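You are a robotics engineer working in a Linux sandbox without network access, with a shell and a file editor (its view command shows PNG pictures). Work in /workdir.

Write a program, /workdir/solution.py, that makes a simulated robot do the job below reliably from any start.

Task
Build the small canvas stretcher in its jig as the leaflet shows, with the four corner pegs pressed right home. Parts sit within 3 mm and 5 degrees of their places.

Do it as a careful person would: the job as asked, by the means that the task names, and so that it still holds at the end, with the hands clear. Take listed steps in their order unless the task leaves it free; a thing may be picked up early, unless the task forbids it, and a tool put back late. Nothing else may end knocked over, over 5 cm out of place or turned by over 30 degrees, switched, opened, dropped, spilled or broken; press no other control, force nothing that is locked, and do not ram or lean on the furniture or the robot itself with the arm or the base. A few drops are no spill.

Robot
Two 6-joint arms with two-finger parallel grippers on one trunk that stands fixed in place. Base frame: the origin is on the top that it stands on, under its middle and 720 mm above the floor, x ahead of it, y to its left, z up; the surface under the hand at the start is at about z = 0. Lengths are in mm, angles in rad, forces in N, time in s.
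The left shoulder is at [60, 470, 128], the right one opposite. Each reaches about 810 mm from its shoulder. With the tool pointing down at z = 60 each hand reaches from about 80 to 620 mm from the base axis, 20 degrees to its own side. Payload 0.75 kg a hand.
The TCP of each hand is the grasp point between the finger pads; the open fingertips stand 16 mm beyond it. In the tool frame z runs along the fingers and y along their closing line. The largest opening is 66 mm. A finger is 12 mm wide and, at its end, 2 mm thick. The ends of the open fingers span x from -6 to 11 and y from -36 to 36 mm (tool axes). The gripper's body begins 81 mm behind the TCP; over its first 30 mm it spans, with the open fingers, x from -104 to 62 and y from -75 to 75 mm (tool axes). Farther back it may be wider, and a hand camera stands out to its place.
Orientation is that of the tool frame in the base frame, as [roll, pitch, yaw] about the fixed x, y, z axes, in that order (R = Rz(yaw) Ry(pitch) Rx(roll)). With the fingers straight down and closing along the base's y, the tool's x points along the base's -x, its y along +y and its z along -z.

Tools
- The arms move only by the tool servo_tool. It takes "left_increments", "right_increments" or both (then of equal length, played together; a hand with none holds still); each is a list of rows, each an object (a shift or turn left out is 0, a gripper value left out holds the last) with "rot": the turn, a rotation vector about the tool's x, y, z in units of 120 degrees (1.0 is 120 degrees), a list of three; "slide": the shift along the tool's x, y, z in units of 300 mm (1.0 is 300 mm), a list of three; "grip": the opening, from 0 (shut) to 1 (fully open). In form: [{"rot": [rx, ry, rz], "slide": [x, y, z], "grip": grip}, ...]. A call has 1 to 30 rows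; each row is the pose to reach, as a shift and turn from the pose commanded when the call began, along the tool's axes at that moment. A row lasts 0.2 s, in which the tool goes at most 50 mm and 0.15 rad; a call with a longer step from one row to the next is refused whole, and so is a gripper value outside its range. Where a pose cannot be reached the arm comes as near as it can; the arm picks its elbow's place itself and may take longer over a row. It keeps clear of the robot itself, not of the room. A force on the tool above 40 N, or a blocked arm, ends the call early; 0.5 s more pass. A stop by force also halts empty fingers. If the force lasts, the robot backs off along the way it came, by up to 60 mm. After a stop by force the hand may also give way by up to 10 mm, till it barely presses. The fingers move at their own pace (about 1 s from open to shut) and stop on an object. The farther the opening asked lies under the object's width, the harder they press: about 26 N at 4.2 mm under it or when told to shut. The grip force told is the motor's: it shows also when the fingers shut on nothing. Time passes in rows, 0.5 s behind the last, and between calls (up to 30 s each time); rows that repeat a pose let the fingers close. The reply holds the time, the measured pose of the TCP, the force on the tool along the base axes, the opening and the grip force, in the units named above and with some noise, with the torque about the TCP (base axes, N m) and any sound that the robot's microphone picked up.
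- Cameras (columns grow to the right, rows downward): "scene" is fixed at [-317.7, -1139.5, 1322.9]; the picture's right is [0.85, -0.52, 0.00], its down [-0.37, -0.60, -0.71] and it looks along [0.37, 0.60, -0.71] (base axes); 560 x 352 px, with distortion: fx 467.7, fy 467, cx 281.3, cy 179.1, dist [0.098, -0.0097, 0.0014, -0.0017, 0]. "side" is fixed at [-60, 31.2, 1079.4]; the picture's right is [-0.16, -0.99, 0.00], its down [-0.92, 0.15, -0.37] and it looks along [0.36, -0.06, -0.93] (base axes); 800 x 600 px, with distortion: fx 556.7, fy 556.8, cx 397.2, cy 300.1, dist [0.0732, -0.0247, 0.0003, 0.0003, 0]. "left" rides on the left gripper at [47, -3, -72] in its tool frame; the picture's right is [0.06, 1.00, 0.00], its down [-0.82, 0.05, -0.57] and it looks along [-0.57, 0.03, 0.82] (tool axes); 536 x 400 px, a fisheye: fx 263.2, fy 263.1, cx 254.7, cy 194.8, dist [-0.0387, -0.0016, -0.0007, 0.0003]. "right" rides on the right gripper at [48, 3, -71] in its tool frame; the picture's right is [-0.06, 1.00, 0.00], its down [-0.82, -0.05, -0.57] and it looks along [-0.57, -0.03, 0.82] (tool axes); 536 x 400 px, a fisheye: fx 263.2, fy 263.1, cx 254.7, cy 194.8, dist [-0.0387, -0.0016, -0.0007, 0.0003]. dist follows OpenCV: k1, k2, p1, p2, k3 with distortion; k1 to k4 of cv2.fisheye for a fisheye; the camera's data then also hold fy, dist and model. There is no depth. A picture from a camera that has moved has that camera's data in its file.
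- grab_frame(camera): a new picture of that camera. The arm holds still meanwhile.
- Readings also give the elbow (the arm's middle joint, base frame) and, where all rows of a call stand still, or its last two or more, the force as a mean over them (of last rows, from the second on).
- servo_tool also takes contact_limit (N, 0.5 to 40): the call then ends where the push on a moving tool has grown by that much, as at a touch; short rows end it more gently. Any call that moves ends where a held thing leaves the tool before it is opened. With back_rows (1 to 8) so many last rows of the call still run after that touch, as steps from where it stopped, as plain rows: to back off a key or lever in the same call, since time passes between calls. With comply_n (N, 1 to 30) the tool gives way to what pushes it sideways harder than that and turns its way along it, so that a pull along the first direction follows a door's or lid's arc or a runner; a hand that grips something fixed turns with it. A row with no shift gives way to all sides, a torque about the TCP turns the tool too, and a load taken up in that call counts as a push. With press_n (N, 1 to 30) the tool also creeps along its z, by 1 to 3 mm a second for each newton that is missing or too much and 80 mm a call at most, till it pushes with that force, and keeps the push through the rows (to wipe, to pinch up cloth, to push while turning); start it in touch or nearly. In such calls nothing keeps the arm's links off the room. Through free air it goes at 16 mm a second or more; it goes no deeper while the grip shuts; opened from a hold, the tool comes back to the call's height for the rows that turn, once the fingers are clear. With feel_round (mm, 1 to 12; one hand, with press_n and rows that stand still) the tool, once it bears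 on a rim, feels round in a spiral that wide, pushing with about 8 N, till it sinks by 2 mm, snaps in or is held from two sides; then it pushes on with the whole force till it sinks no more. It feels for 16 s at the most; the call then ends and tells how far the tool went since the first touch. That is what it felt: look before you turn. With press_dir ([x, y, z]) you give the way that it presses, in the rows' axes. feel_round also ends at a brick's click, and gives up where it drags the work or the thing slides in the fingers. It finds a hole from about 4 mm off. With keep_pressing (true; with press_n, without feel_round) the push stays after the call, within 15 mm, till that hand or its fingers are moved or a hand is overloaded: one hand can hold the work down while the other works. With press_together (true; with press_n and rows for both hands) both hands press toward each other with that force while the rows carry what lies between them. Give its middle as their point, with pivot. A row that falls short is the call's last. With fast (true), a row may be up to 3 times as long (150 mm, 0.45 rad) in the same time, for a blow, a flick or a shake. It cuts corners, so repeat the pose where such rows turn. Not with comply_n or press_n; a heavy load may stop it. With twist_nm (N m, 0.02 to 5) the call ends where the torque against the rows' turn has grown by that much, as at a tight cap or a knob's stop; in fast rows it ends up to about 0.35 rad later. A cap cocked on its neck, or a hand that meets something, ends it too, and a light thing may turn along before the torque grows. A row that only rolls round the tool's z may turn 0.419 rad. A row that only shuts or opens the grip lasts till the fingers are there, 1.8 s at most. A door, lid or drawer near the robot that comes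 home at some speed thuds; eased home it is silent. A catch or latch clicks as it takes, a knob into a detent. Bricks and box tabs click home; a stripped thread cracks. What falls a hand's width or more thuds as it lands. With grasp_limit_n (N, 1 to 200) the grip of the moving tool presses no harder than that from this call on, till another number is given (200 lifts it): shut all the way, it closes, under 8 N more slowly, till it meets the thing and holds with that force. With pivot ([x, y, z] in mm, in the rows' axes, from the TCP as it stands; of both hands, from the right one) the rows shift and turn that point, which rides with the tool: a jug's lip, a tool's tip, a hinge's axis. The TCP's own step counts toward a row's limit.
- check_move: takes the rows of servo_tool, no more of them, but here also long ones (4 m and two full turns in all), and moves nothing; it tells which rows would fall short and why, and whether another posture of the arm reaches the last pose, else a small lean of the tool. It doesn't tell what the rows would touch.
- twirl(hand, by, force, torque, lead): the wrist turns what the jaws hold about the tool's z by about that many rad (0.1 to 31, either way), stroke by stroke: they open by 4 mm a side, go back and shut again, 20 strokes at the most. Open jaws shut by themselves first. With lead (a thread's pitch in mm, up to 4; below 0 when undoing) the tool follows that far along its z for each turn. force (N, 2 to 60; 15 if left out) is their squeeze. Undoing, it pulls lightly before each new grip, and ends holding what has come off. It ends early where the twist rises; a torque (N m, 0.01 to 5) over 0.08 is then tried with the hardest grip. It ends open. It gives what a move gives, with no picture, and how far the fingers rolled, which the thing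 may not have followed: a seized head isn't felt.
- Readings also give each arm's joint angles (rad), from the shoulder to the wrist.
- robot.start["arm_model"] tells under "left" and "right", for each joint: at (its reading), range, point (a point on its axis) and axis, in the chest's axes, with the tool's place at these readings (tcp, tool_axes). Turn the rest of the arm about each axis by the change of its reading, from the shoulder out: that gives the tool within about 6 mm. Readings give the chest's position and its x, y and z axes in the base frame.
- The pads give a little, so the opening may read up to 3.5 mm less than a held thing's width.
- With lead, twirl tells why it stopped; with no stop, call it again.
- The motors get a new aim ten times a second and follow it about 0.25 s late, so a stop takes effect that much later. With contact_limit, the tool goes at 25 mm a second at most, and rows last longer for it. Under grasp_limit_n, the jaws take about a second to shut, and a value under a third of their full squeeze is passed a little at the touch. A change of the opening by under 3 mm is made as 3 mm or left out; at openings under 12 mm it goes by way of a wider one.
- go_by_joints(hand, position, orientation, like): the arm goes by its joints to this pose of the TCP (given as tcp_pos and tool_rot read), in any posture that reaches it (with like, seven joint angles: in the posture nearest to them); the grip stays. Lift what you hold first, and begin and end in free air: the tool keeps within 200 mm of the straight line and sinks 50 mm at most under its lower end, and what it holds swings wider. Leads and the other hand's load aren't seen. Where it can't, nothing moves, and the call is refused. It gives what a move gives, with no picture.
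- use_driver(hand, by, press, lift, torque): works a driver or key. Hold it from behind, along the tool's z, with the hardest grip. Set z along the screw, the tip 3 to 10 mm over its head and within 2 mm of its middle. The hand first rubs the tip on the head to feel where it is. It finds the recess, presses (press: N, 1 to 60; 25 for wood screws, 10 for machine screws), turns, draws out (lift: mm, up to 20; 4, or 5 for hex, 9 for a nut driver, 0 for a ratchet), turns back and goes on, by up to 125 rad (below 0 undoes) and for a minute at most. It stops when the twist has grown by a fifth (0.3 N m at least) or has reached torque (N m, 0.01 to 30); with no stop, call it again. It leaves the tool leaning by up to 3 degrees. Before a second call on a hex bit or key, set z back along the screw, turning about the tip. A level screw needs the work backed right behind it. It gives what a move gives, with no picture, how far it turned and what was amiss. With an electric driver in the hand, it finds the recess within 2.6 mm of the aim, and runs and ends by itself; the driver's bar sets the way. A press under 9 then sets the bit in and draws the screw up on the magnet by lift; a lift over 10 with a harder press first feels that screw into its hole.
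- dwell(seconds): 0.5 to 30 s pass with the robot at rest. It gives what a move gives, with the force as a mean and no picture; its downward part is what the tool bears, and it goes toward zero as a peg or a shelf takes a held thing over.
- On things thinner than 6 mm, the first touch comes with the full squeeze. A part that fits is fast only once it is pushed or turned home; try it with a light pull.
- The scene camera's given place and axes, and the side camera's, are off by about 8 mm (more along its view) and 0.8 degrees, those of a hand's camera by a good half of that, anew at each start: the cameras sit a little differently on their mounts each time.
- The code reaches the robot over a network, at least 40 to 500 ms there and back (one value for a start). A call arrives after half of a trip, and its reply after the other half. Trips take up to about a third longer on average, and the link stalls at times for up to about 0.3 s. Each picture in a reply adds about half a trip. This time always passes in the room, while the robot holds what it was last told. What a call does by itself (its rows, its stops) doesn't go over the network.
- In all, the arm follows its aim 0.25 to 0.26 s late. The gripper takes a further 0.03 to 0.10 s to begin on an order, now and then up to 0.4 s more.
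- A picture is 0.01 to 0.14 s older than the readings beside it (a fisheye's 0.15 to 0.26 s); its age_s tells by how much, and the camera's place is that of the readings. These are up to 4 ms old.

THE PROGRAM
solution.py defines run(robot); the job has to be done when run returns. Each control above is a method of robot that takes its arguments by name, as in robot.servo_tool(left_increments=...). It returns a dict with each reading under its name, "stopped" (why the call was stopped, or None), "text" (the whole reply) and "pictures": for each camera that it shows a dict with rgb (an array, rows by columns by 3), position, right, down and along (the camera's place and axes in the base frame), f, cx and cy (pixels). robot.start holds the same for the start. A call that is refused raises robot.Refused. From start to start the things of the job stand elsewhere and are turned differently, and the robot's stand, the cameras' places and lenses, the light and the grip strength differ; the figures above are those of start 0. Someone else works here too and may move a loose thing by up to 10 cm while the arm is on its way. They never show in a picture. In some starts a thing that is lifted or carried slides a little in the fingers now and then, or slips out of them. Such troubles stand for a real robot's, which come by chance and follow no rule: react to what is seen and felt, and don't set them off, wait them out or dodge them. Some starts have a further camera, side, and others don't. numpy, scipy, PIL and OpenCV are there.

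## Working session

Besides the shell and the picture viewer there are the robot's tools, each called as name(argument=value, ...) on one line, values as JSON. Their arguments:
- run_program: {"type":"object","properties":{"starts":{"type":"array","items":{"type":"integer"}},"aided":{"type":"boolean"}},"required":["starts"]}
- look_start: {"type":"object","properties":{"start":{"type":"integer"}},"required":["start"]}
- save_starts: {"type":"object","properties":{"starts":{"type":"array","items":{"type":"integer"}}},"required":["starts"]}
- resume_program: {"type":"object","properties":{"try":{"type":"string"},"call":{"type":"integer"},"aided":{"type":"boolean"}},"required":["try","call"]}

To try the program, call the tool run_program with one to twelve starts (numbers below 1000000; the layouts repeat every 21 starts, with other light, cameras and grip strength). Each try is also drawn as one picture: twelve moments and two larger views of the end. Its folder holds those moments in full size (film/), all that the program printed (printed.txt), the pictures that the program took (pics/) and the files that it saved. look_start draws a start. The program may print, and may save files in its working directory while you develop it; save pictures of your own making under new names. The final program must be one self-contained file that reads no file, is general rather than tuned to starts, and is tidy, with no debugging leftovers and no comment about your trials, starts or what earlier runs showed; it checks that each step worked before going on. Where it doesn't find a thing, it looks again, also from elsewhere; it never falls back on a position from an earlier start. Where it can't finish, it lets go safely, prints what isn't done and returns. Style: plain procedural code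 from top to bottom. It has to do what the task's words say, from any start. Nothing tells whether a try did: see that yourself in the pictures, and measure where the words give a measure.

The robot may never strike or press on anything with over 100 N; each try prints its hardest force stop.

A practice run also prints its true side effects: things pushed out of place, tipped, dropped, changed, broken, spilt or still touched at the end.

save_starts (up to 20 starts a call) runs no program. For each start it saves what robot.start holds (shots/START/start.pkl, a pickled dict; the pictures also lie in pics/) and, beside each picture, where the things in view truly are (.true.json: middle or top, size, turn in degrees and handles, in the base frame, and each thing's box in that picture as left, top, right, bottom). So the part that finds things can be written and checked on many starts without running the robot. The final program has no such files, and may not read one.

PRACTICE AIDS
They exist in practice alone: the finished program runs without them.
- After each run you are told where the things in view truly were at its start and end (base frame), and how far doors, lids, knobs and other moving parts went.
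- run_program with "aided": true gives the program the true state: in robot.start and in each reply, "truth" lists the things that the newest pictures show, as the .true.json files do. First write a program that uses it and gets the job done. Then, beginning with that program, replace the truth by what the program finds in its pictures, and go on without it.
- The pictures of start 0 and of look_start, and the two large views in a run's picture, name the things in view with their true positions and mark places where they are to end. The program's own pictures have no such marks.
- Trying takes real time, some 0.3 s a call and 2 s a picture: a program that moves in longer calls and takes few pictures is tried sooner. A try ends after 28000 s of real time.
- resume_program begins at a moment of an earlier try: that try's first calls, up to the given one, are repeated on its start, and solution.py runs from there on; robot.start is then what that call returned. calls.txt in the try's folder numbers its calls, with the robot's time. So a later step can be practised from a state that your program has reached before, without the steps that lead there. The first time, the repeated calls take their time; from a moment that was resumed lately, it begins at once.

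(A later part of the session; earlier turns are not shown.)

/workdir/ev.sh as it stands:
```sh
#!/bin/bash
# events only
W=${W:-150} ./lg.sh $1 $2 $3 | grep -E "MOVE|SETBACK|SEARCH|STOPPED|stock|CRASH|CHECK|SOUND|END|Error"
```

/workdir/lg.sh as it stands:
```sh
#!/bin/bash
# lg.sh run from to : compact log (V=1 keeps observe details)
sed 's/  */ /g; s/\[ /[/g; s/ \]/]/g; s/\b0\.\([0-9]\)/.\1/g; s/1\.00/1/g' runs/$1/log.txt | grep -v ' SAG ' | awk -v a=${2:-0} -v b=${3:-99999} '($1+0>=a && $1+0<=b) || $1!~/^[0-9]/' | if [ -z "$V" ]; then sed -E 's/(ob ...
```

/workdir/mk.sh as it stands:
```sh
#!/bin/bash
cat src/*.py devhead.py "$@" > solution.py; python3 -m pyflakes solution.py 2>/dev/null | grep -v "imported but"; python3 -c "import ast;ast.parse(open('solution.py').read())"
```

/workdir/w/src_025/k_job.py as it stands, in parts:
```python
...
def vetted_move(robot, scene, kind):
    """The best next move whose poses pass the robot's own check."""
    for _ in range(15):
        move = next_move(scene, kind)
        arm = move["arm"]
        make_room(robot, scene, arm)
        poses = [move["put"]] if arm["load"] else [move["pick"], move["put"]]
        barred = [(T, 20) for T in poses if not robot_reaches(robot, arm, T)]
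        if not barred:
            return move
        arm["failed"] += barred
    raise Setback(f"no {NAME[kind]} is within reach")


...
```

View /workdir/w/m.png

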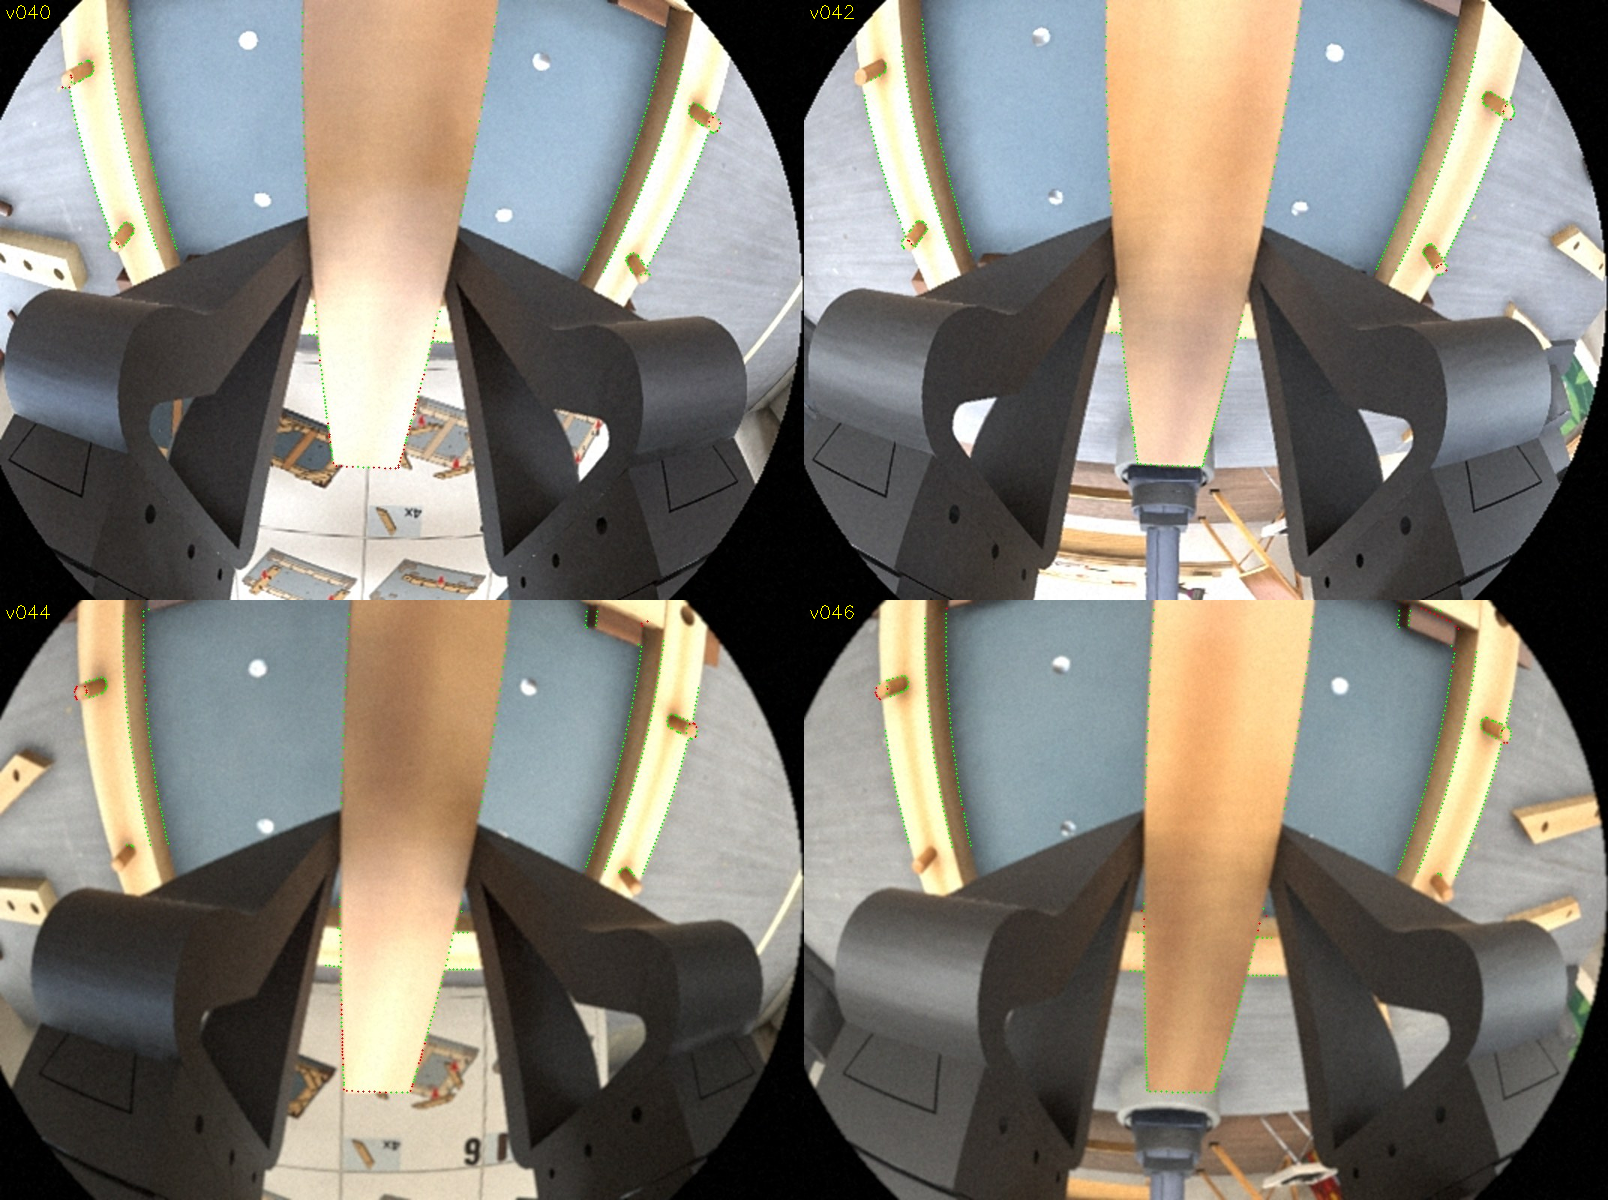

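```bash
cd /workdir; sed -i 's/    for _ in range(15):\n        move = next_move/XX/' src/k_job.py; python3 - <<'E'
import re
p='src/k_job.py'; s=open(p).read()
s=s.replace("    for _ in range(15):\n        move = next_move","    for _ in range(40):\n        move = next_move")
open(p,'w').write(s)
E
./mk.sh; grep -n "range(40)" solution.py
```

```text
1783:    for _ in range(40):
```

run_program(starts=[21,23,25,26,28,29,30,31,32,33,34,35])

```text
start 21: the program ran to its end; ended at 3784 s after 2340 calls; force stops 1, the hardest at 43 N; side effects: none; picture: runs/026_start21/film.png
truly, at the start (base frame, mm): long stretcher bar middle [310.0, 165.0, 17.0], turned 2.0 degrees; short stretcher bar middle [366.0, 280.0, 17.0], turned -1.0 degrees; long stretcher bar middle [314.0, 225.0, 17.0], turned 3.0 degrees; short stretcher bar middle [324.0, -264.0, 17.0], turned 7.0 degrees; cross bar middle [346.0, 344.0, 9.0], turned 177.0 degrees; small mitred brace middle [83.0, -262.0, 6.0], turned 141.0 degrees; small mitred brace middle [230.0, -424.0, 6.0], turned 112.0 degrees; small mitred brace middle [299.0, -389.0, 6.0], turned -89.0 degrees; small mitred brace middle [363.0, -403.0, 6.0], turned 91.0 degrees; corner peg middle [487.0, -279.0, 5.0], turned -119.0 degrees; corner peg middle [604.0, -276.0, 5.0], turned 166.0 degrees; corner peg middle [549.0, -361.0, 5.0], turned 164.0 degrees; corner peg middle [540.0, -427.0, 5.0], turned 55.0 degrees; green paint pot middle [323.0, 491.0, 28.0], turned -90.0 degrees; oil bottle middle [403.0, 563.0, 37.0], turned -90.0 degrees; red paint pot middle [323.0, 563.0, 28.0], turned -90.0 degrees
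truly, at the end (base frame, mm): long stretcher bar middle [433.0, -50.0, 29.0], turned 90.0 degrees; short stretcher bar middle [328.0, 85.0, 29.0], turned 0.0 degrees; long stretcher bar middle [223.0, -50.0, 29.0], turned -90.0 degrees; short stretcher bar middle [328.0, -185.0, 29.0], turned -180.0 degrees; cross bar middle [328.0, -50.0, 21.0], turned 0.0 degrees; small mitred brace middle [57.0, -131.0, 6.0], turned -1.0 degrees; small mitred brace middle [230.0, -424.0, 6.0], turned 112.0 degrees; small mitred brace middle [299.0, -389.0, 6.0], turned -89.0 degrees; small mitred brace middle [537.0, -412.0, 6.0], turned 88.0 degrees; corner peg middle [433.0, 85.0, 30.0], turned -99.0 degrees; corner peg middle [695.0, -280.0, 5.0], turned 0.0 degrees; corner peg middle [223.0, 85.0, 30.0], turned -134.0 degrees; corner peg middle [223.0, -185.0, 30.0], turned -158.0 degrees; green paint pot middle [323.0, 491.0, 28.0], turned -90.0 degrees; orange paint pot middle [243.0, 491.0, 28.0], turned -90.0 degrees; red paint pot middle [323.0, 563.0, 28.0], turned -90.0 degrees
Setback: stopped in row 9 (right hand): the held thing left the tool; the commanded pose is now the measured one
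Setback: the part is not in the fingers
Setback: a corner peg is not where it was
Setback: no way was found to take a corner peg
Setback: no way was found to take a corner peg
Setback: no way was found to take a corner peg
Setback: no way was found to take a corner peg
Setback: no way was found to take a corner peg
Setback: a corner peg is not where it was
Setback: no way was found to take a corner peg
Setback: a corner peg is not where it was
Setback: a corner peg is not where it was
Setback: no way was found to take a corner peg
Setback: a corner peg was not found
Setback: a corner peg is not where it was
Setback: stopped in row 8 (right hand): the held thing left the tool; the commanded pose is now the measured one
Setback: a corner peg is not where it was
Setback: no way was found to take a corner peg
Setback: a corner peg was not found
Setback: no way was found to take a corner peg
Setback: no way was found to take a corner peg
Setback: a corner peg was not found
Setback: a corner peg was not found
Setback: a corner peg is not where it was
Setback: a corner peg is not where it was
Setback: a corner peg is not where it was
Setback: a corner peg is not where it was
Setback: stopped in row 7 (right hand): the force on the tool passed its limit at 43 N (the readings are from after the stop); the commanded pose is now the measured one
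Setback: a corner peg is not where it was
Setback: a corner peg was not found
Not done: 1 x corner peg, 4 x brace

start 23: the program ran to its end; ended at 1674 s after 869 calls; force stops 0; side effects: none; picture: runs/026_start23/film.png
truly, at the start (base frame, mm): long stretcher bar middle [311.0, 205.0, 17.0], turned 3.0 degrees; short stretcher bar middle [346.0, 356.0, 17.0], turned -5.0 degrees; long stretcher bar middle [354.0, 269.0, 17.0], turned -4.0 degrees; short stretcher bar middle [351.0, -217.0, 17.0], turned 6.0 degrees; cross bar middle [377.0, 476.0, 9.0], turned -1.0 degrees; small mitred brace middle [97.0, -104.0, 6.0], turned -161.0 degrees; small mitred brace middle [224.0, -434.0, 6.0], turned -111.0 degrees; small mitred brace middle [327.0, -341.0, 6.0], turned -76.0 degrees; small mitred brace middle [93.0, -312.0, 6.0], turned 156.0 degrees; corner peg middle [511.0, -250.0, 5.0], turned 127.0 degrees; corner peg middle [383.0, -316.0, 5.0], turned 175.0 degrees; corner peg middle [641.0, -279.0, 5.0], turned 167.0 degrees; corner peg middle [515.0, -299.0, 5.0], turned 85.0 degrees; green paint pot middle [323.0, 541.0, 28.0], turned -90.0 degrees; oil bottle middle [403.0, 613.0, 37.0], turned -90.0 degrees; red paint pot middle [323.0, 613.0, 28.0], turned -90.0 degrees
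truly, at the end (base frame, mm): long stretcher bar middle [433.0, 0.0, 29.0], turned 90.0 degrees; short stretcher bar middle [328.0, 135.0, 29.0], turned 0.0 degrees; long stretcher bar middle [223.0, 0.0, 29.0], turned -90.0 degrees; short stretcher bar middle [328.0, -135.0, 29.0], turned 0.0 degrees; cross bar middle [329.0, 0.0, 21.0], turned 0.0 degrees; small mitred brace middle [253.0, -105.0, 36.0], turned 135.0 degrees; small mitred brace middle [253.0, 105.0, 36.0], turned 45.0 degrees; small mitred brace middle [403.0, -105.0, 36.0], turned -135.0 degrees; small mitred brace middle [403.0, 104.0, 36.0], turned -45.0 degrees; corner peg middle [223.0, 135.0, 30.0], turned -53.0 degrees; corner peg middle [433.0, 135.0, 30.0], turned -96.0 degrees; corner peg middle [223.0, -135.0, 30.0], turned 128.0 degrees; corner peg middle [433.0, -135.0, 30.0], turned 122.0 degrees; green paint pot middle [323.0, 541.0, 28.0], turned -90.0 degrees; orange paint pot middle [243.0, 541.0, 28.0], turned -90.0 degrees; red paint pot middle [323.0, 613.0, 28.0], turned -90.0 degrees
Setback: no way was found to take a corner peg
Setback: the part is not in the fingers
The stretcher is built.

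start 25: the program ran to its end; ended at 1485 s after 654 calls; force stops 0; side effects: none; picture: runs/026_start25/film.png
truly, at the start (base frame, mm): long stretcher bar middle [371.0, 215.0, 17.0], turned 1.0 degrees; short stretcher bar middle [383.0, 348.0, 17.0], turned 5.0 degrees; long stretcher bar middle [352.0, 281.0, 17.0], turned -2.0 degrees; short stretcher bar middle [328.0, -212.0, 17.0], turned 0.0 degrees; cross bar middle [367.0, 443.0, 9.0], turned 169.0 degrees; small mitred brace middle [123.0, -247.0, 6.0], turned -132.0 degrees; small mitred brace middle [211.0, -351.0, 6.0], turned 91.0 degrees; small mitred brace middle [287.0, -337.0, 6.0], turned -68.0 degrees; small mitred brace middle [368.0, -334.0, 6.0], turned 90.0 degrees; corner peg middle [397.0, -180.0, 5.0], turned -116.0 degrees; corner peg middle [427.0, -314.0, 24.0], turned -6.0 degrees; corner peg middle [423.0, -354.0, 24.0], turned -6.0 degrees; corner peg middle [354.0, -456.0, 5.0], turned -139.0 degrees; leaflet middle [600.0, -32.0, 133.0], turned -90.0 degrees; peg block middle [425.0, -334.0, 9.0], turned -96.0 degrees
truly, at the end (base frame, mm): long stretcher bar middle [433.0, 0.0, 29.0], turned -90.0 degrees; short stretcher bar middle [328.0, 135.0, 29.0], turned 0.0 degrees; long stretcher bar middle [223.0, 0.0, 29.0], turned -90.0 degrees; short stretcher bar middle [328.0, -135.0, 29.0], turned 0.0 degrees; cross bar middle [328.0, 0.0, 21.0], turned 180.0 degrees; small mitred brace middle [402.0, -105.0, 36.0], turned -135.0 degrees; small mitred brace middle [403.0, 105.0, 36.0], turned -45.0 degrees; small mitred brace middle [253.0, 105.0, 36.0], turned 45.0 degrees; small mitred brace middle [253.0, -105.0, 36.0], turned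 135.0 degrees; corner peg middle [223.0, 135.0, 30.0], turned -98.0 degrees; corner peg middle [223.0, -135.0, 30.0], turned 28.0 degrees; corner peg middle [433.0, -135.0, 30.0], turned 6.0 degrees; corner peg middle [433.0, 135.0, 30.0], turned -108.0 degrees; green paint pot middle [323.0, 541.0, 28.0], turned -90.0 degrees; orange paint pot middle [243.0, 541.0, 28.0], turned -90.0 degrees; red paint pot middle [323.0, 613.0, 28.0], turned -90.0 degrees
The stretcher is built.

start 26: the program ran to its end; ended at 1545 s after 708 calls; force stops 0; side effects: none; picture: runs/026_start26/film.png
truly, at the start (base frame, mm): long stretcher bar middle [312.0, 212.0, 17.0], turned 0.0 degrees; short stretcher bar middle [363.0, 333.0, 17.0], turned -6.0 degrees; long stretcher bar middle [288.0, 271.0, 17.0], turned 1.0 degrees; short stretcher bar middle [327.0, -222.0, 17.0], turned 0.0 degrees; cross bar middle [248.0, 404.0, 9.0], turned -177.0 degrees; small mitred brace middle [120.0, -336.0, 6.0], turned -177.0 degrees; small mitred brace middle [236.0, -431.0, 6.0], turned -97.0 degrees; small mitred brace middle [339.0, -337.0, 6.0], turned -102.0 degrees; small mitred brace middle [90.0, -230.0, 6.0], turned -110.0 degrees; corner peg middle [502.0, -307.0, 5.0], turned 127.0 degrees; corner peg middle [559.0, -267.0, 5.0], turned -164.0 degrees; corner peg middle [410.0, -397.0, 24.0], turned 4.0 degrees; corner peg middle [506.0, -473.0, 5.0], turned 66.0 degrees; green paint pot middle [323.0, 541.0, 28.0], turned -90.0 degrees; oil bottle middle [403.0, 613.0, 37.0], turned -90.0 degrees; red paint pot middle [323.0, 613.0, 28.0], turned -90.0 degrees
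truly, at the end (base frame, mm): long stretcher bar middle [433.0, 0.0, 29.0], turned -90.0 degrees; short stretcher bar middle [328.0, 135.0, 29.0], turned 0.0 degrees; long stretcher bar middle [223.0, 0.0, 29.0], turned -90.0 degrees; short stretcher bar middle [328.0, -135.0, 29.0], turned 0.0 degrees; cross bar middle [328.0, 0.0, 21.0], turned 0.0 degrees; small mitred brace middle [403.0, 104.0, 36.0], turned -45.0 degrees; small mitred brace middle [253.0, 105.0, 36.0], turned 45.0 degrees; small mitred brace middle [253.0, -104.0, 36.0], turned 135.0 degrees; small mitred brace middle [403.0, -105.0, 36.0], turned -135.0 degrees; corner peg middle [223.0, 135.0, 30.0], turned -45.0 degrees; corner peg middle [223.0, -135.0, 30.0], turned 95.0 degrees; corner peg middle [433.0, -135.0, 30.0], turned 31.0 degrees; corner peg middle [433.0, 135.0, 30.0], turned -27.0 degrees; green paint pot middle [323.0, 541.0, 28.0], turned -90.0 degrees; peg block middle [409.0, -377.0, 9.0], turned -86.0 degrees; oil bottle middle [403.0, 613.0, 37.0], turned -90.0 degrees
The stretcher is built.

start 28: the program ran to its end; ended at 2474 s after 1655 calls; force stops 27, the hardest at 59 N; side effects: none; picture: runs/026_start28/film.png
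truly, at the start (base frame, mm): long stretcher bar middle [285.0, 218.0, 17.0], turned 1.0 degrees; short stretcher bar middle [303.0, 473.0, 17.0], turned 3.0 degrees; long stretcher bar middle [305.0, 278.0, 17.0], turned 2.0 degrees; short stretcher bar middle [348.0, -208.0, 17.0], turned 4.0 degrees; cross bar middle [432.0, 357.0, 9.0], turned -168.0 degrees; small mitred brace middle [66.0, -160.0, 6.0], turned -115.0 degrees; small mitred brace middle [253.0, -376.0, 6.0], turned 97.0 degrees; small mitred brace middle [315.0, -363.0, 6.0], turned -90.0 degrees; small mitred brace middle [364.0, -334.0, 6.0], turned 94.0 degrees; corner peg middle [471.0, -280.0, 5.0], turned -11.0 degrees; corner peg middle [587.0, -271.0, 5.0], turned 86.0 degrees; corner peg middle [404.0, -342.0, 5.0], turned 170.0 degrees; corner peg middle [531.0, -420.0, 5.0], turned 141.0 degrees; leaflet middle [597.0, -26.0, 133.0], turned -91.0 degrees; peg block middle [433.0, -335.0, 9.0], turned -90.0 degrees
truly, at the end (base frame, mm): long stretcher bar middle [433.0, 0.0, 29.0], turned -90.0 degrees; short stretcher bar middle [328.0, 134.0, 29.0], turned 0.0 degrees; long stretcher bar middle [223.0, 0.0, 29.0], turned -90.0 degrees; short stretcher bar middle [328.0, -135.0, 29.0], turned 0.0 degrees; cross bar middle [329.0, 0.0, 21.0], turned 0.0 degrees; small mitred brace middle [66.0, -160.0, 6.0], turned -115.0 degrees; small mitred brace middle [253.0, -376.0, 6.0], turned 97.0 degrees; small mitred brace middle [315.0, -363.0, 6.0], turned -90.0 degrees; small mitred brace middle [364.0, -334.0, 6.0], turned 94.0 degrees; corner peg middle [223.0, 134.0, 30.0], turned -77.0 degrees; corner peg middle [260.0, 2.0, 35.0], turned -99.0 degrees; corner peg middle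 [404.0, -342.0, 5.0], turned 170.0 degrees; corner peg middle [433.0, 135.0, 30.0], turned -98.0 degrees; green paint pot middle [323.0, 541.0, 28.0], turned -90.0 degrees; orange paint pot middle [243.0, 541.0, 28.0], turned -90.0 degrees; red paint pot middle [323.0, 613.0, 28.0], turned -90.0 degrees
 (the readings are from after the stop); the commanded pose is now the measured one
Setback: stopped in row 23 (left hand): the force on the tool passed its limit at 48 N (the readings are from after the stop); the commanded pose is now the measured one
Setback: stopped in row 14 (left hand): the force on the tool passed its limit at 41 N (the readings are from after the stop); the commanded pose is now the measured one
Setback: stopped in row 13 (left hand): the force on the tool passed its limit at 40 N (the readings are from after the stop); the commanded pose is now the measured one
Setback: stopped in row 21 (left hand): the force on the tool passed its limit at 47 N (the readings are from after the stop); the commanded pose is now the measured one
Setback: stopped in row 22 (left hand): the force on the tool passed its limit at 40 N (the readings are from after the stop); the commanded pose is now the measured one
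Setback: stopped in row 14 (left hand): the force on the tool passed its limit at 59 N (the readings are from after the stop); the commanded pose is now the measured one
Setback: stopped in row 13 (left hand): the force on the tool passed its limit at 40 N (the readings are from after the stop); the commanded pose is now the measured one
Setback: stopped in row 21 (left hand): the force on the tool passed its limit at 57 N (the readings are from after the stop); the commanded pose is now the measured one
Setback: stopped in row 22 (left hand): the force on the tool passed its limit at 40 N (the readings are from after the stop); the commanded pose is now the measured one
Setback: stopped in row 13 (left hand): the force on the tool passed its limit at 52 N (the readings are from after the stop); the commanded pose is now the measured one
Setback: stopped in row 13 (left hand): the force on the tool passed its limit at 43 N (the readings are from after the stop); the commanded pose is now the measured one
Setback: stopped in row 21 (left hand): the force on the tool passed its limit at 47 N (the readings are from after the stop); the commanded pose is now the measured one
Setback: stopped in row 22 (left hand): the force on the tool passed its limit at 41 N (the readings are from after the stop); the commanded pose is now the measured one
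Setback: stopped in row 13 (left hand): the force on the tool passed its limit at 40 N (the readings are from after the stop); the commanded pose is now the measured one
Not done: 2 x corner peg, 4 x brace

start 29: the program ran to its end; ended at 1524 s after 808 calls; force stops 0; side effects: none; picture: runs/026_start29/film.png
truly, at the start (base frame, mm): long stretcher bar middle [114.0, -59.0, 17.0], turned 105.0 degrees; short stretcher bar middle [497.0, 353.0, 17.0], turned -175.0 degrees; long stretcher bar middle [315.0, 264.0, 17.0], turned -4.0 degrees; short stretcher bar middle [350.0, -215.0, 17.0], turned 0.0 degrees; cross bar middle [262.0, 440.0, 9.0], turned 2.0 degrees; small mitred brace middle [449.0, -482.0, 6.0], turned -30.0 degrees; small mitred brace middle [248.0, -330.0, 6.0], turned 82.0 degrees; small mitred brace middle [331.0, -377.0, 6.0], turned -81.0 degrees; small mitred brace middle [57.0, -304.0, 6.0], turned 59.0 degrees; corner peg middle [446.0, -179.0, 5.0], turned -90.0 degrees; corner peg middle [480.0, -282.0, 5.0], turned 3.0 degrees; corner peg middle [573.0, -309.0, 5.0], turned -54.0 degrees; corner peg middle [606.0, -360.0, 5.0], turned -115.0 degrees; green paint pot middle [323.0, 541.0, 28.0], turned -90.0 degrees; oil bottle middle [403.0, 613.0, 37.0], turned -90.0 degrees; red paint pot middle [323.0, 613.0, 28.0], turned -90.0 degrees
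truly, at the end (base frame, mm): long stretcher bar middle [433.0, 0.0, 29.0], turned 90.0 degrees; short stretcher bar middle [328.0, 135.0, 29.0], turned 0.0 degrees; long stretcher bar middle [223.0, 0.0, 29.0], turned -90.0 degrees; short stretcher bar middle [328.0, -134.0, 29.0], turned 0.0 degrees; cross bar middle [328.0, 0.0, 21.0], turned -180.0 degrees; small mitred brace middle [253.0, -104.0, 36.0], turned 135.0 degrees; small mitred brace middle [253.0, 106.0, 36.0], turned 45.0 degrees; small mitred brace middle [403.0, -104.0, 36.0], turned -135.0 degrees; small mitred brace middle [402.0, 106.0, 36.0], turned -45.0 degrees; corner peg middle [223.0, 135.0, 30.0], turned 177.0 degrees; corner peg middle [433.0, 135.0, 30.0], turned -76.0 degrees; corner peg middle [223.0, -135.0, 30.0], turned 161.0 degrees; corner peg middle [433.0, -135.0, 30.0], turned 101.0 degrees; green paint pot middle [323.0, 541.0, 28.0], turned -90.0 degrees; orange paint pot middle [243.0, 541.0, 28.0], turned -90.0 degrees; red paint pot middle [323.0, 613.0, 28.0], turned -90.0 degrees
Setback: the short bar is not seen in the fingers
The stretcher is built.

start 30: the program ran to its end; ended at 1554 s after 818 calls; force stops 0; side effects: none; picture: runs/026_start30/film.png
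truly, at the start (base frame, mm): long stretcher bar middle [270.0, 222.0, 17.0], turned -1.0 degrees; short stretcher bar middle [278.0, 334.0, 17.0], turned 0.0 degrees; long stretcher bar middle [268.0, 280.0, 17.0], turned -3.0 degrees; short stretcher bar middle [310.0, -200.0, 17.0], turned -180.0 degrees; cross bar middle [250.0, 394.0, 9.0], turned 179.0 degrees; small mitred brace middle [45.0, -168.0, 6.0], turned -71.0 degrees; small mitred brace middle [195.0, -343.0, 6.0], turned 80.0 degrees; small mitred brace middle [13.0, -312.0, 6.0], turned -34.0 degrees; small mitred brace middle [467.0, -466.0, 6.0], turned 7.0 degrees; corner peg middle [531.0, -287.0, 5.0], turned -126.0 degrees; corner peg middle [351.0, -251.0, 5.0], turned -100.0 degrees; corner peg middle [296.0, -333.0, 24.0], turned 16.0 degrees; corner peg middle [401.0, -377.0, 5.0], turned -51.0 degrees; leaflet middle [544.0, 85.0, 133.0], turned -89.0 degrees; peg block middle [290.0, -313.0, 9.0], turned -74.0 degrees
truly, at the end (base frame, mm): long stretcher bar middle [383.0, 0.0, 29.0], turned 90.0 degrees; short stretcher bar middle [278.0, 135.0, 29.0], turned 180.0 degrees; long stretcher bar middle [173.0, 0.0, 29.0], turned -90.0 degrees; short stretcher bar middle [278.0, -134.0, 29.0], turned 180.0 degrees; cross bar middle [278.0, 0.0, 21.0], turned 0.0 degrees; small mitred brace middle [353.0, -105.0, 36.0], turned -135.0 degrees; small mitred brace middle [353.0, 105.0, 36.0], turned -45.0 degrees; small mitred brace middle [203.0, 106.0, 36.0], turned 45.0 degrees; small mitred brace middle [203.0, -104.0, 36.0], turned 135.0 degrees; corner peg middle [383.0, 135.0, 30.0], turned -74.0 degrees; corner peg middle [173.0, 135.0, 30.0], turned -37.0 degrees; corner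 peg middle [173.0, -135.0, 30.0], turned 22.0 degrees; corner peg middle [383.0, -135.0, 30.0], turned -40.0 degrees; green paint pot middle [273.0, 541.0, 28.0], turned -90.0 degrees; oil bottle middle [353.0, 613.0, 37.0], turned -90.0 degrees; orange paint pot middle [193.0, 541.0, 28.0], turned -90.0 degrees
Setback: stopped in row 9 (left hand): the held thing left the tool; the commanded pose is now the measured one
Setback: stopped in row 7 (left hand): the held thing left the tool; the commanded pose is now the measured one
Setback: the cross bar is not seen in the fingers
The stretcher is built.

start 31: the program ran to its end; ended at 1387 s after 730 calls; force stops 0; side effects: none; picture: runs/026_start31/film.png
truly, at the start (base frame, mm): long stretcher bar middle [337.0, 214.0, 17.0], turned 3.0 degrees; short stretcher bar middle [253.0, 367.0, 17.0], turned 12.0 degrees; long stretcher bar middle [236.0, 269.0, 17.0], turned -1.0 degrees; short stretcher bar middle [337.0, -210.0, 17.0], turned 2.0 degrees; cross bar middle [448.0, 462.0, 9.0], turned -175.0 degrees; small mitred brace middle [33.0, -252.0, 6.0], turned -147.0 degrees; small mitred brace middle [188.0, -340.0, 6.0], turned 97.0 degrees; small mitred brace middle [301.0, -344.0, 6.0], turned -86.0 degrees; small mitred brace middle [359.0, -332.0, 6.0], turned 88.0 degrees; corner peg middle [441.0, -283.0, 24.0], turned -2.0 degrees; corner peg middle [504.0, -330.0, 5.0], turned -20.0 degrees; corner peg middle [304.0, -489.0, 5.0], turned -20.0 degrees; corner peg middle [496.0, -419.0, 5.0], turned 131.0 degrees; green paint pot middle [323.0, 541.0, 28.0], turned -90.0 degrees; oil bottle middle [403.0, 613.0, 37.0], turned -90.0 degrees; red paint pot middle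 [323.0, 613.0, 28.0], turned -90.0 degrees
truly, at the end (base frame, mm): long stretcher bar middle [433.0, 0.0, 29.0], turned -90.0 degrees; short stretcher bar middle [328.0, 135.0, 29.0], turned 0.0 degrees; long stretcher bar middle [223.0, 0.0, 29.0], turned -90.0 degrees; short stretcher bar middle [328.0, -135.0, 29.0], turned 0.0 degrees; cross bar middle [329.0, 0.0, 21.0], turned 0.0 degrees; small mitred brace middle [403.0, -105.0, 36.0], turned -135.0 degrees; small mitred brace middle [404.0, 104.0, 36.0], turned -45.0 degrees; small mitred brace middle [253.0, 104.0, 36.0], turned 45.0 degrees; small mitred brace middle [253.0, -105.0, 36.0], turned 136.0 degrees; corner peg middle [223.0, -135.0, 30.0], turned 50.0 degrees; corner peg middle [433.0, 135.0, 30.0], turned -27.0 degrees; corner peg middle [223.0, 135.0, 30.0], turned -121.0 degrees; corner peg middle [433.0, -135.0, 30.0], turned -59.0 degrees; green paint pot middle [323.0, 541.0, 28.0], turned -90.0 degrees; orange paint pot middle [243.0, 541.0, 28.0], turned -90.0 degrees; red paint pot middle [323.0, 613.0, 28.0], turned -90.0 degrees
Setback: the cross bar is not seen in the fingers
The stretcher is built.

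start 32: the program ran to its end; ended at 1367 s after 719 calls; force stops 0; side effects: none; picture: runs/026_start32/film.png
truly, at the start (base frame, mm): long stretcher bar middle [320.0, 216.0, 17.0], turned -5.0 degrees; short stretcher bar middle [328.0, 334.0, 17.0], turned 0.0 degrees; long stretcher bar middle [316.0, 284.0, 17.0], turned 2.0 degrees; short stretcher bar middle [323.0, -213.0, 17.0], turned 2.0 degrees; cross bar middle [408.0, 412.0, 9.0], turned -166.0 degrees; small mitred brace middle [62.0, -270.0, 6.0], turned 144.0 degrees; small mitred brace middle [231.0, -350.0, 6.0], turned 111.0 degrees; small mitred brace middle [510.0, -342.0, 6.0], turned -118.0 degrees; small mitred brace middle [321.0, -397.0, 6.0], turned 102.0 degrees; corner peg middle [324.0, -268.0, 5.0], turned -73.0 degrees; corner peg middle [403.0, -314.0, 24.0], turned 4.0 degrees; corner peg middle [381.0, -443.0, 5.0], turned -52.0 degrees; corner peg middle [453.0, -453.0, 5.0], turned 73.0 degrees; green paint pot middle [323.0, 541.0, 28.0], turned -90.0 degrees; oil bottle middle [403.0, 613.0, 37.0], turned -90.0 degrees; red paint pot middle [323.0, 613.0, 28.0], turned -90.0 degrees
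truly, at the end (base frame, mm): long stretcher bar middle [223.0, 0.0, 29.0], turned -90.0 degrees; short stretcher bar middle [328.0, 135.0, 29.0], turned 0.0 degrees; long stretcher bar middle [433.0, 0.0, 29.0], turned -90.0 degrees; short stretcher bar middle [328.0, -135.0, 29.0], turned 0.0 degrees; cross bar middle [328.0, 0.0, 21.0], turned 0.0 degrees; small mitred brace middle [403.0, 104.0, 36.0], turned -45.0 degrees; small mitred brace middle [253.0, 105.0, 36.0], turned 45.0 degrees; small mitred brace middle [253.0, -104.0, 36.0], turned 135.0 degrees; small mitred brace middle [403.0, -105.0, 36.0], turned -135.0 degrees; corner peg middle [433.0, 135.0, 30.0], turned -26.0 degrees; corner peg middle [433.0, -135.0, 30.0], turned 31.0 degrees; corner peg middle [223.0, 135.0, 30.0], turned -69.0 degrees; corner peg middle [223.0, -135.0, 30.0], turned -66.0 degrees; green paint pot middle [323.0, 541.0, 28.0], turned -90.0 degrees; orange paint pot middle [243.0, 541.0, 28.0], turned -90.0 degrees; red paint pot middle [323.0, 613.0, 28.0], turned -90.0 degrees
Setback: the cross bar is not seen in the fingers
The stretcher is built.

start 33: the program ran to its end; ended at 1559 s after 792 calls; force stops 0; side effects: none; picture: runs/026_start33/film.png
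truly, at the start (base frame, mm): long stretcher bar middle [288.0, 173.0, 17.0], turned 0.0 degrees; short stretcher bar middle [322.0, 288.0, 17.0], turned 4.0 degrees; long stretcher bar middle [338.0, 226.0, 17.0], turned 0.0 degrees; short stretcher bar middle [310.0, -266.0, 17.0], turned 0.0 degrees; cross bar middle [232.0, 366.0, 9.0], turned 11.0 degrees; small mitred brace middle [12.0, -331.0, 6.0], turned -23.0 degrees; small mitred brace middle [291.0, -382.0, 6.0], turned 91.0 degrees; small mitred brace middle [305.0, -530.0, 6.0], turned -174.0 degrees; small mitred brace middle [356.0, -408.0, 6.0], turned 100.0 degrees; corner peg middle [483.0, -266.0, 5.0], turned 138.0 degrees; corner peg middle [546.0, -333.0, 5.0], turned -123.0 degrees; corner peg middle [596.0, -366.0, 5.0], turned -127.0 degrees; corner peg middle [534.0, -416.0, 5.0], turned 49.0 degrees; green paint pot middle [323.0, 491.0, 28.0], turned -90.0 degrees; oil bottle middle [403.0, 563.0, 37.0], turned -90.0 degrees; red paint pot middle [323.0, 563.0, 28.0], turned -90.0 degrees
truly, at the end (base frame, mm): long stretcher bar middle [433.0, -50.0, 29.0], turned 90.0 degrees; short stretcher bar middle [328.0, 85.0, 29.0], turned 0.0 degrees; long stretcher bar middle [223.0, -50.0, 29.0], turned -90.0 degrees; short stretcher bar middle [328.0, -185.0, 29.0], turned 0.0 degrees; cross bar middle [328.0, -50.0, 21.0], turned 180.0 degrees; small mitred brace middle [403.0, 55.0, 36.0], turned -45.0 degrees; small mitred brace middle [253.0, -154.0, 36.0], turned 135.0 degrees; small mitred brace middle [403.0, -155.0, 36.0], turned -135.0 degrees; small mitred brace middle [253.0, 55.0, 36.0], turned 45.0 degrees; corner peg middle [223.0, -185.0, 30.0], turned 6.0 degrees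; corner peg middle [223.0, 85.0, 30.0], turned -142.0 degrees; corner peg middle [433.0, 85.0, 30.0], turned -99.0 degrees; corner peg middle [433.0, -185.0, 30.0], turned -31.0 degrees; green paint pot middle [323.0, 491.0, 28.0], turned -90.0 degrees; orange paint pot middle [243.0, 491.0, 28.0], turned -90.0 degrees; red paint pot middle [323.0, 563.0, 28.0], turned -90.0 degrees
Setback: the long bar did not stay in its seat
The stretcher is built.

start 34: the program ran to its end; ended at 1726 s after 786 calls; force stops 0; side effects: none; picture: runs/026_start34/film.png
truly, at the start (base frame, mm): long stretcher bar middle [96.0, 2.0, 17.0], turned -83.0 degrees; short stretcher bar middle [189.0, 322.0, 17.0], turned 5.0 degrees; long stretcher bar middle [325.0, 218.0, 17.0], turned -1.0 degrees; short stretcher bar middle [333.0, -224.0, 17.0], turned 0.0 degrees; cross bar middle [352.0, 462.0, 9.0], turned 168.0 degrees; small mitred brace middle [119.0, -276.0, 6.0], turned 91.0 degrees; small mitred brace middle [349.0, -471.0, 6.0], turned -29.0 degrees; small mitred brace middle [284.0, -332.0, 6.0], turned -93.0 degrees; small mitred brace middle [373.0, -332.0, 6.0], turned 95.0 degrees; corner peg middle [490.0, -243.0, 5.0], turned -141.0 degrees; corner peg middle [558.0, -271.0, 5.0], turned -81.0 degrees; corner peg middle [530.0, -329.0, 5.0], turned 103.0 degrees; corner peg middle [514.0, -439.0, 5.0], turned 119.0 degrees; green paint pot middle [323.0, 541.0, 28.0], turned -90.0 degrees; oil bottle middle [403.0, 613.0, 37.0], turned -90.0 degrees; red paint pot middle [323.0, 613.0, 28.0], turned -90.0 degrees
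truly, at the end (base frame, mm): long stretcher bar middle [433.0, 0.0, 29.0], turned -90.0 degrees; short stretcher bar middle [328.0, 135.0, 29.0], turned 180.0 degrees; long stretcher bar middle [223.0, 0.0, 29.0], turned -90.0 degrees; short stretcher bar middle [328.0, -135.0, 29.0], turned 0.0 degrees; cross bar middle [328.0, 0.0, 21.0], turned 0.0 degrees; small mitred brace middle [404.0, 104.0, 36.0], turned -45.0 degrees; small mitred brace middle [253.0, 106.0, 36.0], turned 45.0 degrees; small mitred brace middle [253.0, -104.0, 36.0], turned 135.0 degrees; small mitred brace middle [403.0, -105.0, 36.0], turned -135.0 degrees; corner peg middle [433.0, -135.0, 30.0], turned 143.0 degrees; corner peg middle [223.0, 135.0, 30.0], turned -33.0 degrees; corner peg middle [223.0, -135.0, 30.0], turned 160.0 degrees; corner peg middle [433.0, 135.0, 30.0], turned -99.0 degrees; green paint pot middle [323.0, 541.0, 28.0], turned -90.0 degrees; orange paint pot middle [243.0, 541.0, 28.0], turned -90.0 degrees; red paint pot middle [323.0, 613.0, 28.0], turned -90.0 degrees
Setback: a long bar is not where it was
Setback: the cross bar is not seen in the fingers
Setback: the brace is not seen in the fingers
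The stretcher is built.

start 35: the program ran to its end; ended at 1512 s after 774 calls; force stops 0; side effects: none; picture: runs/026_start35/film.png
truly, at the start (base frame, mm): long stretcher bar middle [148.0, 58.0, 17.0], turned 80.0 degrees; short stretcher bar middle [393.0, 324.0, 17.0], turned -4.0 degrees; long stretcher bar middle [310.0, 252.0, 17.0], turned 2.0 degrees; short stretcher bar middle [336.0, -215.0, 17.0], turned 4.0 degrees; cross bar middle [366.0, 470.0, 9.0], turned -171.0 degrees; small mitred brace middle [109.0, -212.0, 6.0], turned -27.0 degrees; small mitred brace middle [207.0, -379.0, 6.0], turned 158.0 degrees; small mitred brace middle [328.0, -356.0, 6.0], turned -89.0 degrees; small mitred brace middle [371.0, -346.0, 6.0], turned 90.0 degrees; corner peg middle [521.0, -334.0, 5.0], turned 97.0 degrees; corner peg middle [493.0, -388.0, 5.0], turned -87.0 degrees; corner peg middle [424.0, -426.0, 5.0], turned -153.0 degrees; corner peg middle [587.0, -397.0, 5.0], turned 27.0 degrees; leaflet middle [588.0, 3.0, 133.0], turned -90.0 degrees; peg block middle [429.0, -332.0, 9.0], turned -87.0 degrees
truly, at the end (base frame, mm): long stretcher bar middle [433.0, 0.0, 29.0], turned 90.0 degrees; short stretcher bar middle [328.0, 135.0, 29.0], turned 0.0 degrees; long stretcher bar middle [223.0, 0.0, 29.0], turned -90.0 degrees; short stretcher bar middle [328.0, -135.0, 29.0], turned 0.0 degrees; cross bar middle [328.0, 0.0, 21.0], turned 180.0 degrees; small mitred brace middle [403.0, -105.0, 36.0], turned -135.0 degrees; small mitred brace middle [403.0, 104.0, 36.0], turned -45.0 degrees; small mitred brace middle [253.0, 106.0, 36.0], turned 44.0 degrees; small mitred brace middle [252.0, -105.0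, 36.0], turned 135.0 degrees; corner peg middle [433.0, -135.0, 30.0], turned -60.0 degrees; corner peg middle [223.0, -135.0, 30.0], turned 165.0 degrees; corner peg middle [433.0, 135.0, 30.0], turned -69.0 degrees; corner peg middle [223.0, 135.0, 30.0], turned -32.0 degrees; green paint pot middle [323.0, 541.0, 28.0], turned -90.0 degrees; orange paint pot middle [243.0, 541.0, 28.0], turned -90.0 degrees; red paint pot middle [323.0, 613.0, 28.0], turned -90.0 degrees
The stretcher is built.
```

```bash
cd /workdir; W=170 ./ev.sh 026_start21 300 1500 | grep -v SOUND | head -70
```

```text
302 510 MOVE peg right [551.24 -362.42 5.] [220. 191.27 18.] False 45 44 2.58
337 580 MOVE peg left [221.1 190.43 18.] [225.11 85.76 30.] True 0 0 .02
378 672 MOVE peg right [541.66 -428.8 5.] [100. -128.73 18.] False 30 60 2.89
409 727 MOVE peg right [100.43 -131.52 17.95] [226.42 -184.24 30.] True 0 0 .02
449 800 MOVE peg right [605.81 -278.13 5.] [260. 231.27 18.] False 41 50 5.67
458 830 SETBACK the part is not in the fingers
497 877 stock [] -> []
499 877 MOVE peg right [607.15 -275.06 5.] [540. -368.73 18.] False 46 45 5.76
503 897 SETBACK a corner peg is not where it was
546 952 stock [('peg', ([607., -275., 5.]))] -> [('peg', ([143., 414., 5.]))]
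548 952 MOVE peg right [490.24 -281.94 5.] [220. 191.27 18.] False 46 45 6.07
582 1026 MOVE peg left [222.09 191.33 18.] [435.11 86.78 30.] True 0 0 .02
620 1103 SETBACK no way was found to take a corner peg
663 1157 stock [('peg', ([143., 414., 5.]))] -> [('peg', ([-48., 412., 5.]))]
663 1157 SETBACK no way was found to take a corner peg
708 1216 stock [('peg', ([-48., 412., 5.]))] -> [('peg', ([145., 414., 5.]))]
708 1216 SETBACK no way was found to take a corner peg
752 1270 stock [('peg', ([145., 414., 5.]))] -> []
792 1343 stock [('peg', ([145., 414., 5.]))] -> [('peg', ([207., -146., 17.]))]
792 1343 SETBACK no way was found to take a corner peg
836 1408 stock [('peg', ([207., -146., 17.]))] -> [('peg', ([-46., 413., 5.]))]
836 1408 SETBACK no way was found to take a corner peg
877 1461 stock [('peg', ([-46., 413., 5.]))] -> [('peg', ([581., -584., 5.]))]
879 1461 MOVE peg right [581.24 -584.39 5.01] [540. -288.73 18.] False 30 59 3.48
884 1484 SETBACK a corner peg is not where it was
930 1542 stock [('peg', ([581., -584., 5.]))] -> []
972 1630 stock [('peg', ([581., -584., 5.]))] -> [('peg', ([207., -141., 17.]))]
972 1630 SETBACK no way was found to take a corner peg
1016 1695 stock [('peg', ([207., -141., 17.]))] -> []
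1056 1766 stock [('peg', ([207., -141., 17.]))] -> [('peg', ([332., 103., 35.]))]
1058 1766 MOVE peg right [332.43 102.94 35.01] [540. -288.73 18.] False 45 45 5.42
1062 1788 SETBACK a corner peg is not where it was
1108 1847 stock [('peg', ([332., 103., 35.]))] -> []
1149 1922 stock [('peg', ([332., 103., 35.]))] -> [('peg', ([358., -586., 5.]))]
1151 1922 MOVE peg right [357.57 -586.04 5.02] [540. -288.73 18.] False 40 50 2.43
1155 1938 SETBACK a corner peg is not where it was
1201 1997 stock [('peg', ([358., -586., 5.]))] -> []
1241 2073 stock [('peg', ([358., -586., 5.]))] -> [('peg', ([416., -428., 5.]))]
1241 2073 SETBACK no way was found to take a corner peg
1286 2136 stock [('peg', ([416., -428., 5.]))] -> []
1326 2207 stock [('peg', ([416., -428., 5.]))] -> []
1326 2207 SETBACK a corner peg was not found
1370 2277 stock [('peg', ([416., -428., 5.]))] -> [('peg', ([372., -382., 17.]))]
1372 2277 MOVE peg right [372.49 -381.89 17.] [540. -288.73 18.] False 40 50 3.79
1376 2299 SETBACK a corner peg is not where it was
1421 2351 stock [('peg', ([372., -382., 17.]))] -> []
1461 2428 stock [('peg', ([372., -382., 17.]))] -> [('peg', ([358., -418., 5.]))]
1463 2428 MOVE brace right [371.03 -400.8 -.47] [540. -408.73 0.] False 0 0 .95
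1478 2464 STOPPED servo_tool stopped in row 8 (right hand): the held thing left the tool; the commanded pose is now the measured one
1478 2464 SETBACK stopped in row 8 (right hand): the held thing left the tool; the commanded pose is now the measured one
```

```bash
cd /workdir; W=170 ./ev.sh 026_start28 200 900 | grep -v SOUND | head -50
```

```text
217 381 MOVE cross left [432.43 358.01 -.06] [328.53 .05 12.] True 0 0 .42
233 412 LOAD SEARCH .57 .57 [2.29 -.05 2.08 .23 -.21 -.08]
233 412 SETBACK the cross bar is not seen in the fingers
238 420 MOVE cross left [327.58 .03 163.09] [328.53 .05 12.] True 0 0 1.19
265 483 MOVE peg right [535.81 -419.8 5.] [180. 240.05 18.] False 40 49 2.46
298 551 MOVE peg left [179.86 241.07 18.01] [432.7 135.7 30.] True 0 0 .03
339 638 MOVE peg right [589.83 -269.58 5.] [228.53 -.56 48.] False 32 60 6.37
352 663 SETBACK no clear way for the right arm
357 678 MOVE peg right [590.15 -265.92 111.17] [268.53 -.31 48.] False 32 60 2.10
367 707 LOAD SEARCH .66 .66 [-.1 -.08 .2 -.02 .01 -0.]
374 720 SETBACK the corner peg did not stay where it was put
419 780 stock [('peg', ([268., -0., 48.]))] -> [('peg', ([600., 226., 5.]))]
423 795 MOVE peg left [600.02 226.42 5.] [260. 240.05 18.] False 32 60 5.62
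425 800 STOPPED servo_tool stopped in row 22 (left hand): the force on the tool passed its limit at 43 N (the readings are from after the stop); the commanded pose is now
425 800 SETBACK stopped in row 22 (left hand): the force on the tool passed its limit at 43 N (the readings are from after the stop); the commanded pose is now the measur
462 844 stock [] -> []
466 853 MOVE peg left [600.02 226.42 5.] [180. 240.05 18.] False 46 45 6.66
468 857 STOPPED servo_tool stopped in row 13 (left hand): the force on the tool passed its limit at 40 N (the readings are from after the stop); the commanded pose is now
468 857 SETBACK stopped in row 13 (left hand): the force on the tool passed its limit at 40 N (the readings are from after the stop); the commanded pose is now the measur
505 900 stock [] -> []
507 900 MOVE peg right [474.25 -280.7 5.01] [180. 240.05 18.] False 32 60 6.67
539 967 MOVE peg left [177.57 239.63 18.] [222.7 134.41 30.] True 0 0 .03
583 1056 STOPPED servo_tool stopped in row 14 (left hand): the force on the tool passed its limit at 42 N (the readings are from after the stop); the commanded pose is no
583 1056 SETBACK stopped in row 14 (left hand): the force on the tool passed its limit at 42 N (the readings are from after the stop); the commanded pose is now the measu
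620 1098 stock [] -> []
624 1102 MOVE peg left [222.55 134.73 34.97] [222.7 134.41 30.] True 0 1 .04
641 1141 STOPPED servo_tool stopped in row 14 (left hand): the force on the tool passed its limit at 45 N (the readings are from after the stop); the commanded pose is no
641 1141 SETBACK stopped in row 14 (left hand): the force on the tool passed its limit at 45 N (the readings are from after the stop); the commanded pose is now the measu
678 1183 stock [] -> []
682 1188 MOVE peg left [223.01 134.55 35.11] [222.7 134.41 30.] True 0 1 .07
698 1218 MOVE peg left [600.02 226.42 5.] [140. -239.95 18.] False 46 45 7.24
700 1228 STOPPED servo_tool stopped in row 15 (left hand): the force on the tool passed its limit at 46 N (the readings are from after the stop); the commanded pose is no
700 1228 SETBACK stopped in row 15 (left hand): the force on the tool passed its limit at 46 N (the readings are from after the stop); the commanded pose is now the measu
737 1271 stock [] -> []
741 1279 MOVE peg left [600.02 226.42 5.] [180. -239.95 18.] False 41 50 7.38
743 1285 STOPPED servo_tool stopped in row 21 (left hand): the force on the tool passed its limit at 58 N (the readings are from after the stop); the commanded pose is no
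743 1285 SETBACK stopped in row 21 (left hand): the force on the tool passed its limit at 58 N (the readings are from after the stop); the commanded pose is now the measu
779 1327 stock [] -> []
783 1336 MOVE peg left [600.02 226.42 5.] [180. -239.95 18.] False 32 60 7.52
785 1342 STOPPED servo_tool stopped in row 23 (left hand): the force on the tool passed its limit at 40 N (the readings are from after the stop); the commanded pose is no
785 1342 SETBACK stopped in row 23 (left hand): the force on the tool passed its limit at 40 N (the readings are from after the stop); the commanded pose is now the measu
823 1389 stock [] -> []
827 1396 MOVE peg left [600.02 226.42 5.] [140. -239.95 18.] False 46 45 8.74
829 1400 STOPPED servo_tool stopped in row 13 (left hand): the force on the tool passed its limit at 42 N (the readings are from after the stop); the commanded pose is no
829 1400 SETBACK stopped in row 13 (left hand): the force on the tool passed its limit at 42 N (the readings are from after the stop); the commanded pose is now the measu
866 1442 stock [] -> []
870 1450 MOVE peg left [600.02 226.42 5.] [180. -239.95 18.] False 41 50 8.88
872 1456 STOPPED servo_tool stopped in row 21 (left hand): the force on the tool passed its limit at 51 N (the readings are from after the stop); the commanded pose is no
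872 1456 SETBACK stopped in row 21 (left hand): the force on the tool passed its limit at 51 N (the readings are from after the stop); the commanded pose is now the measu
```

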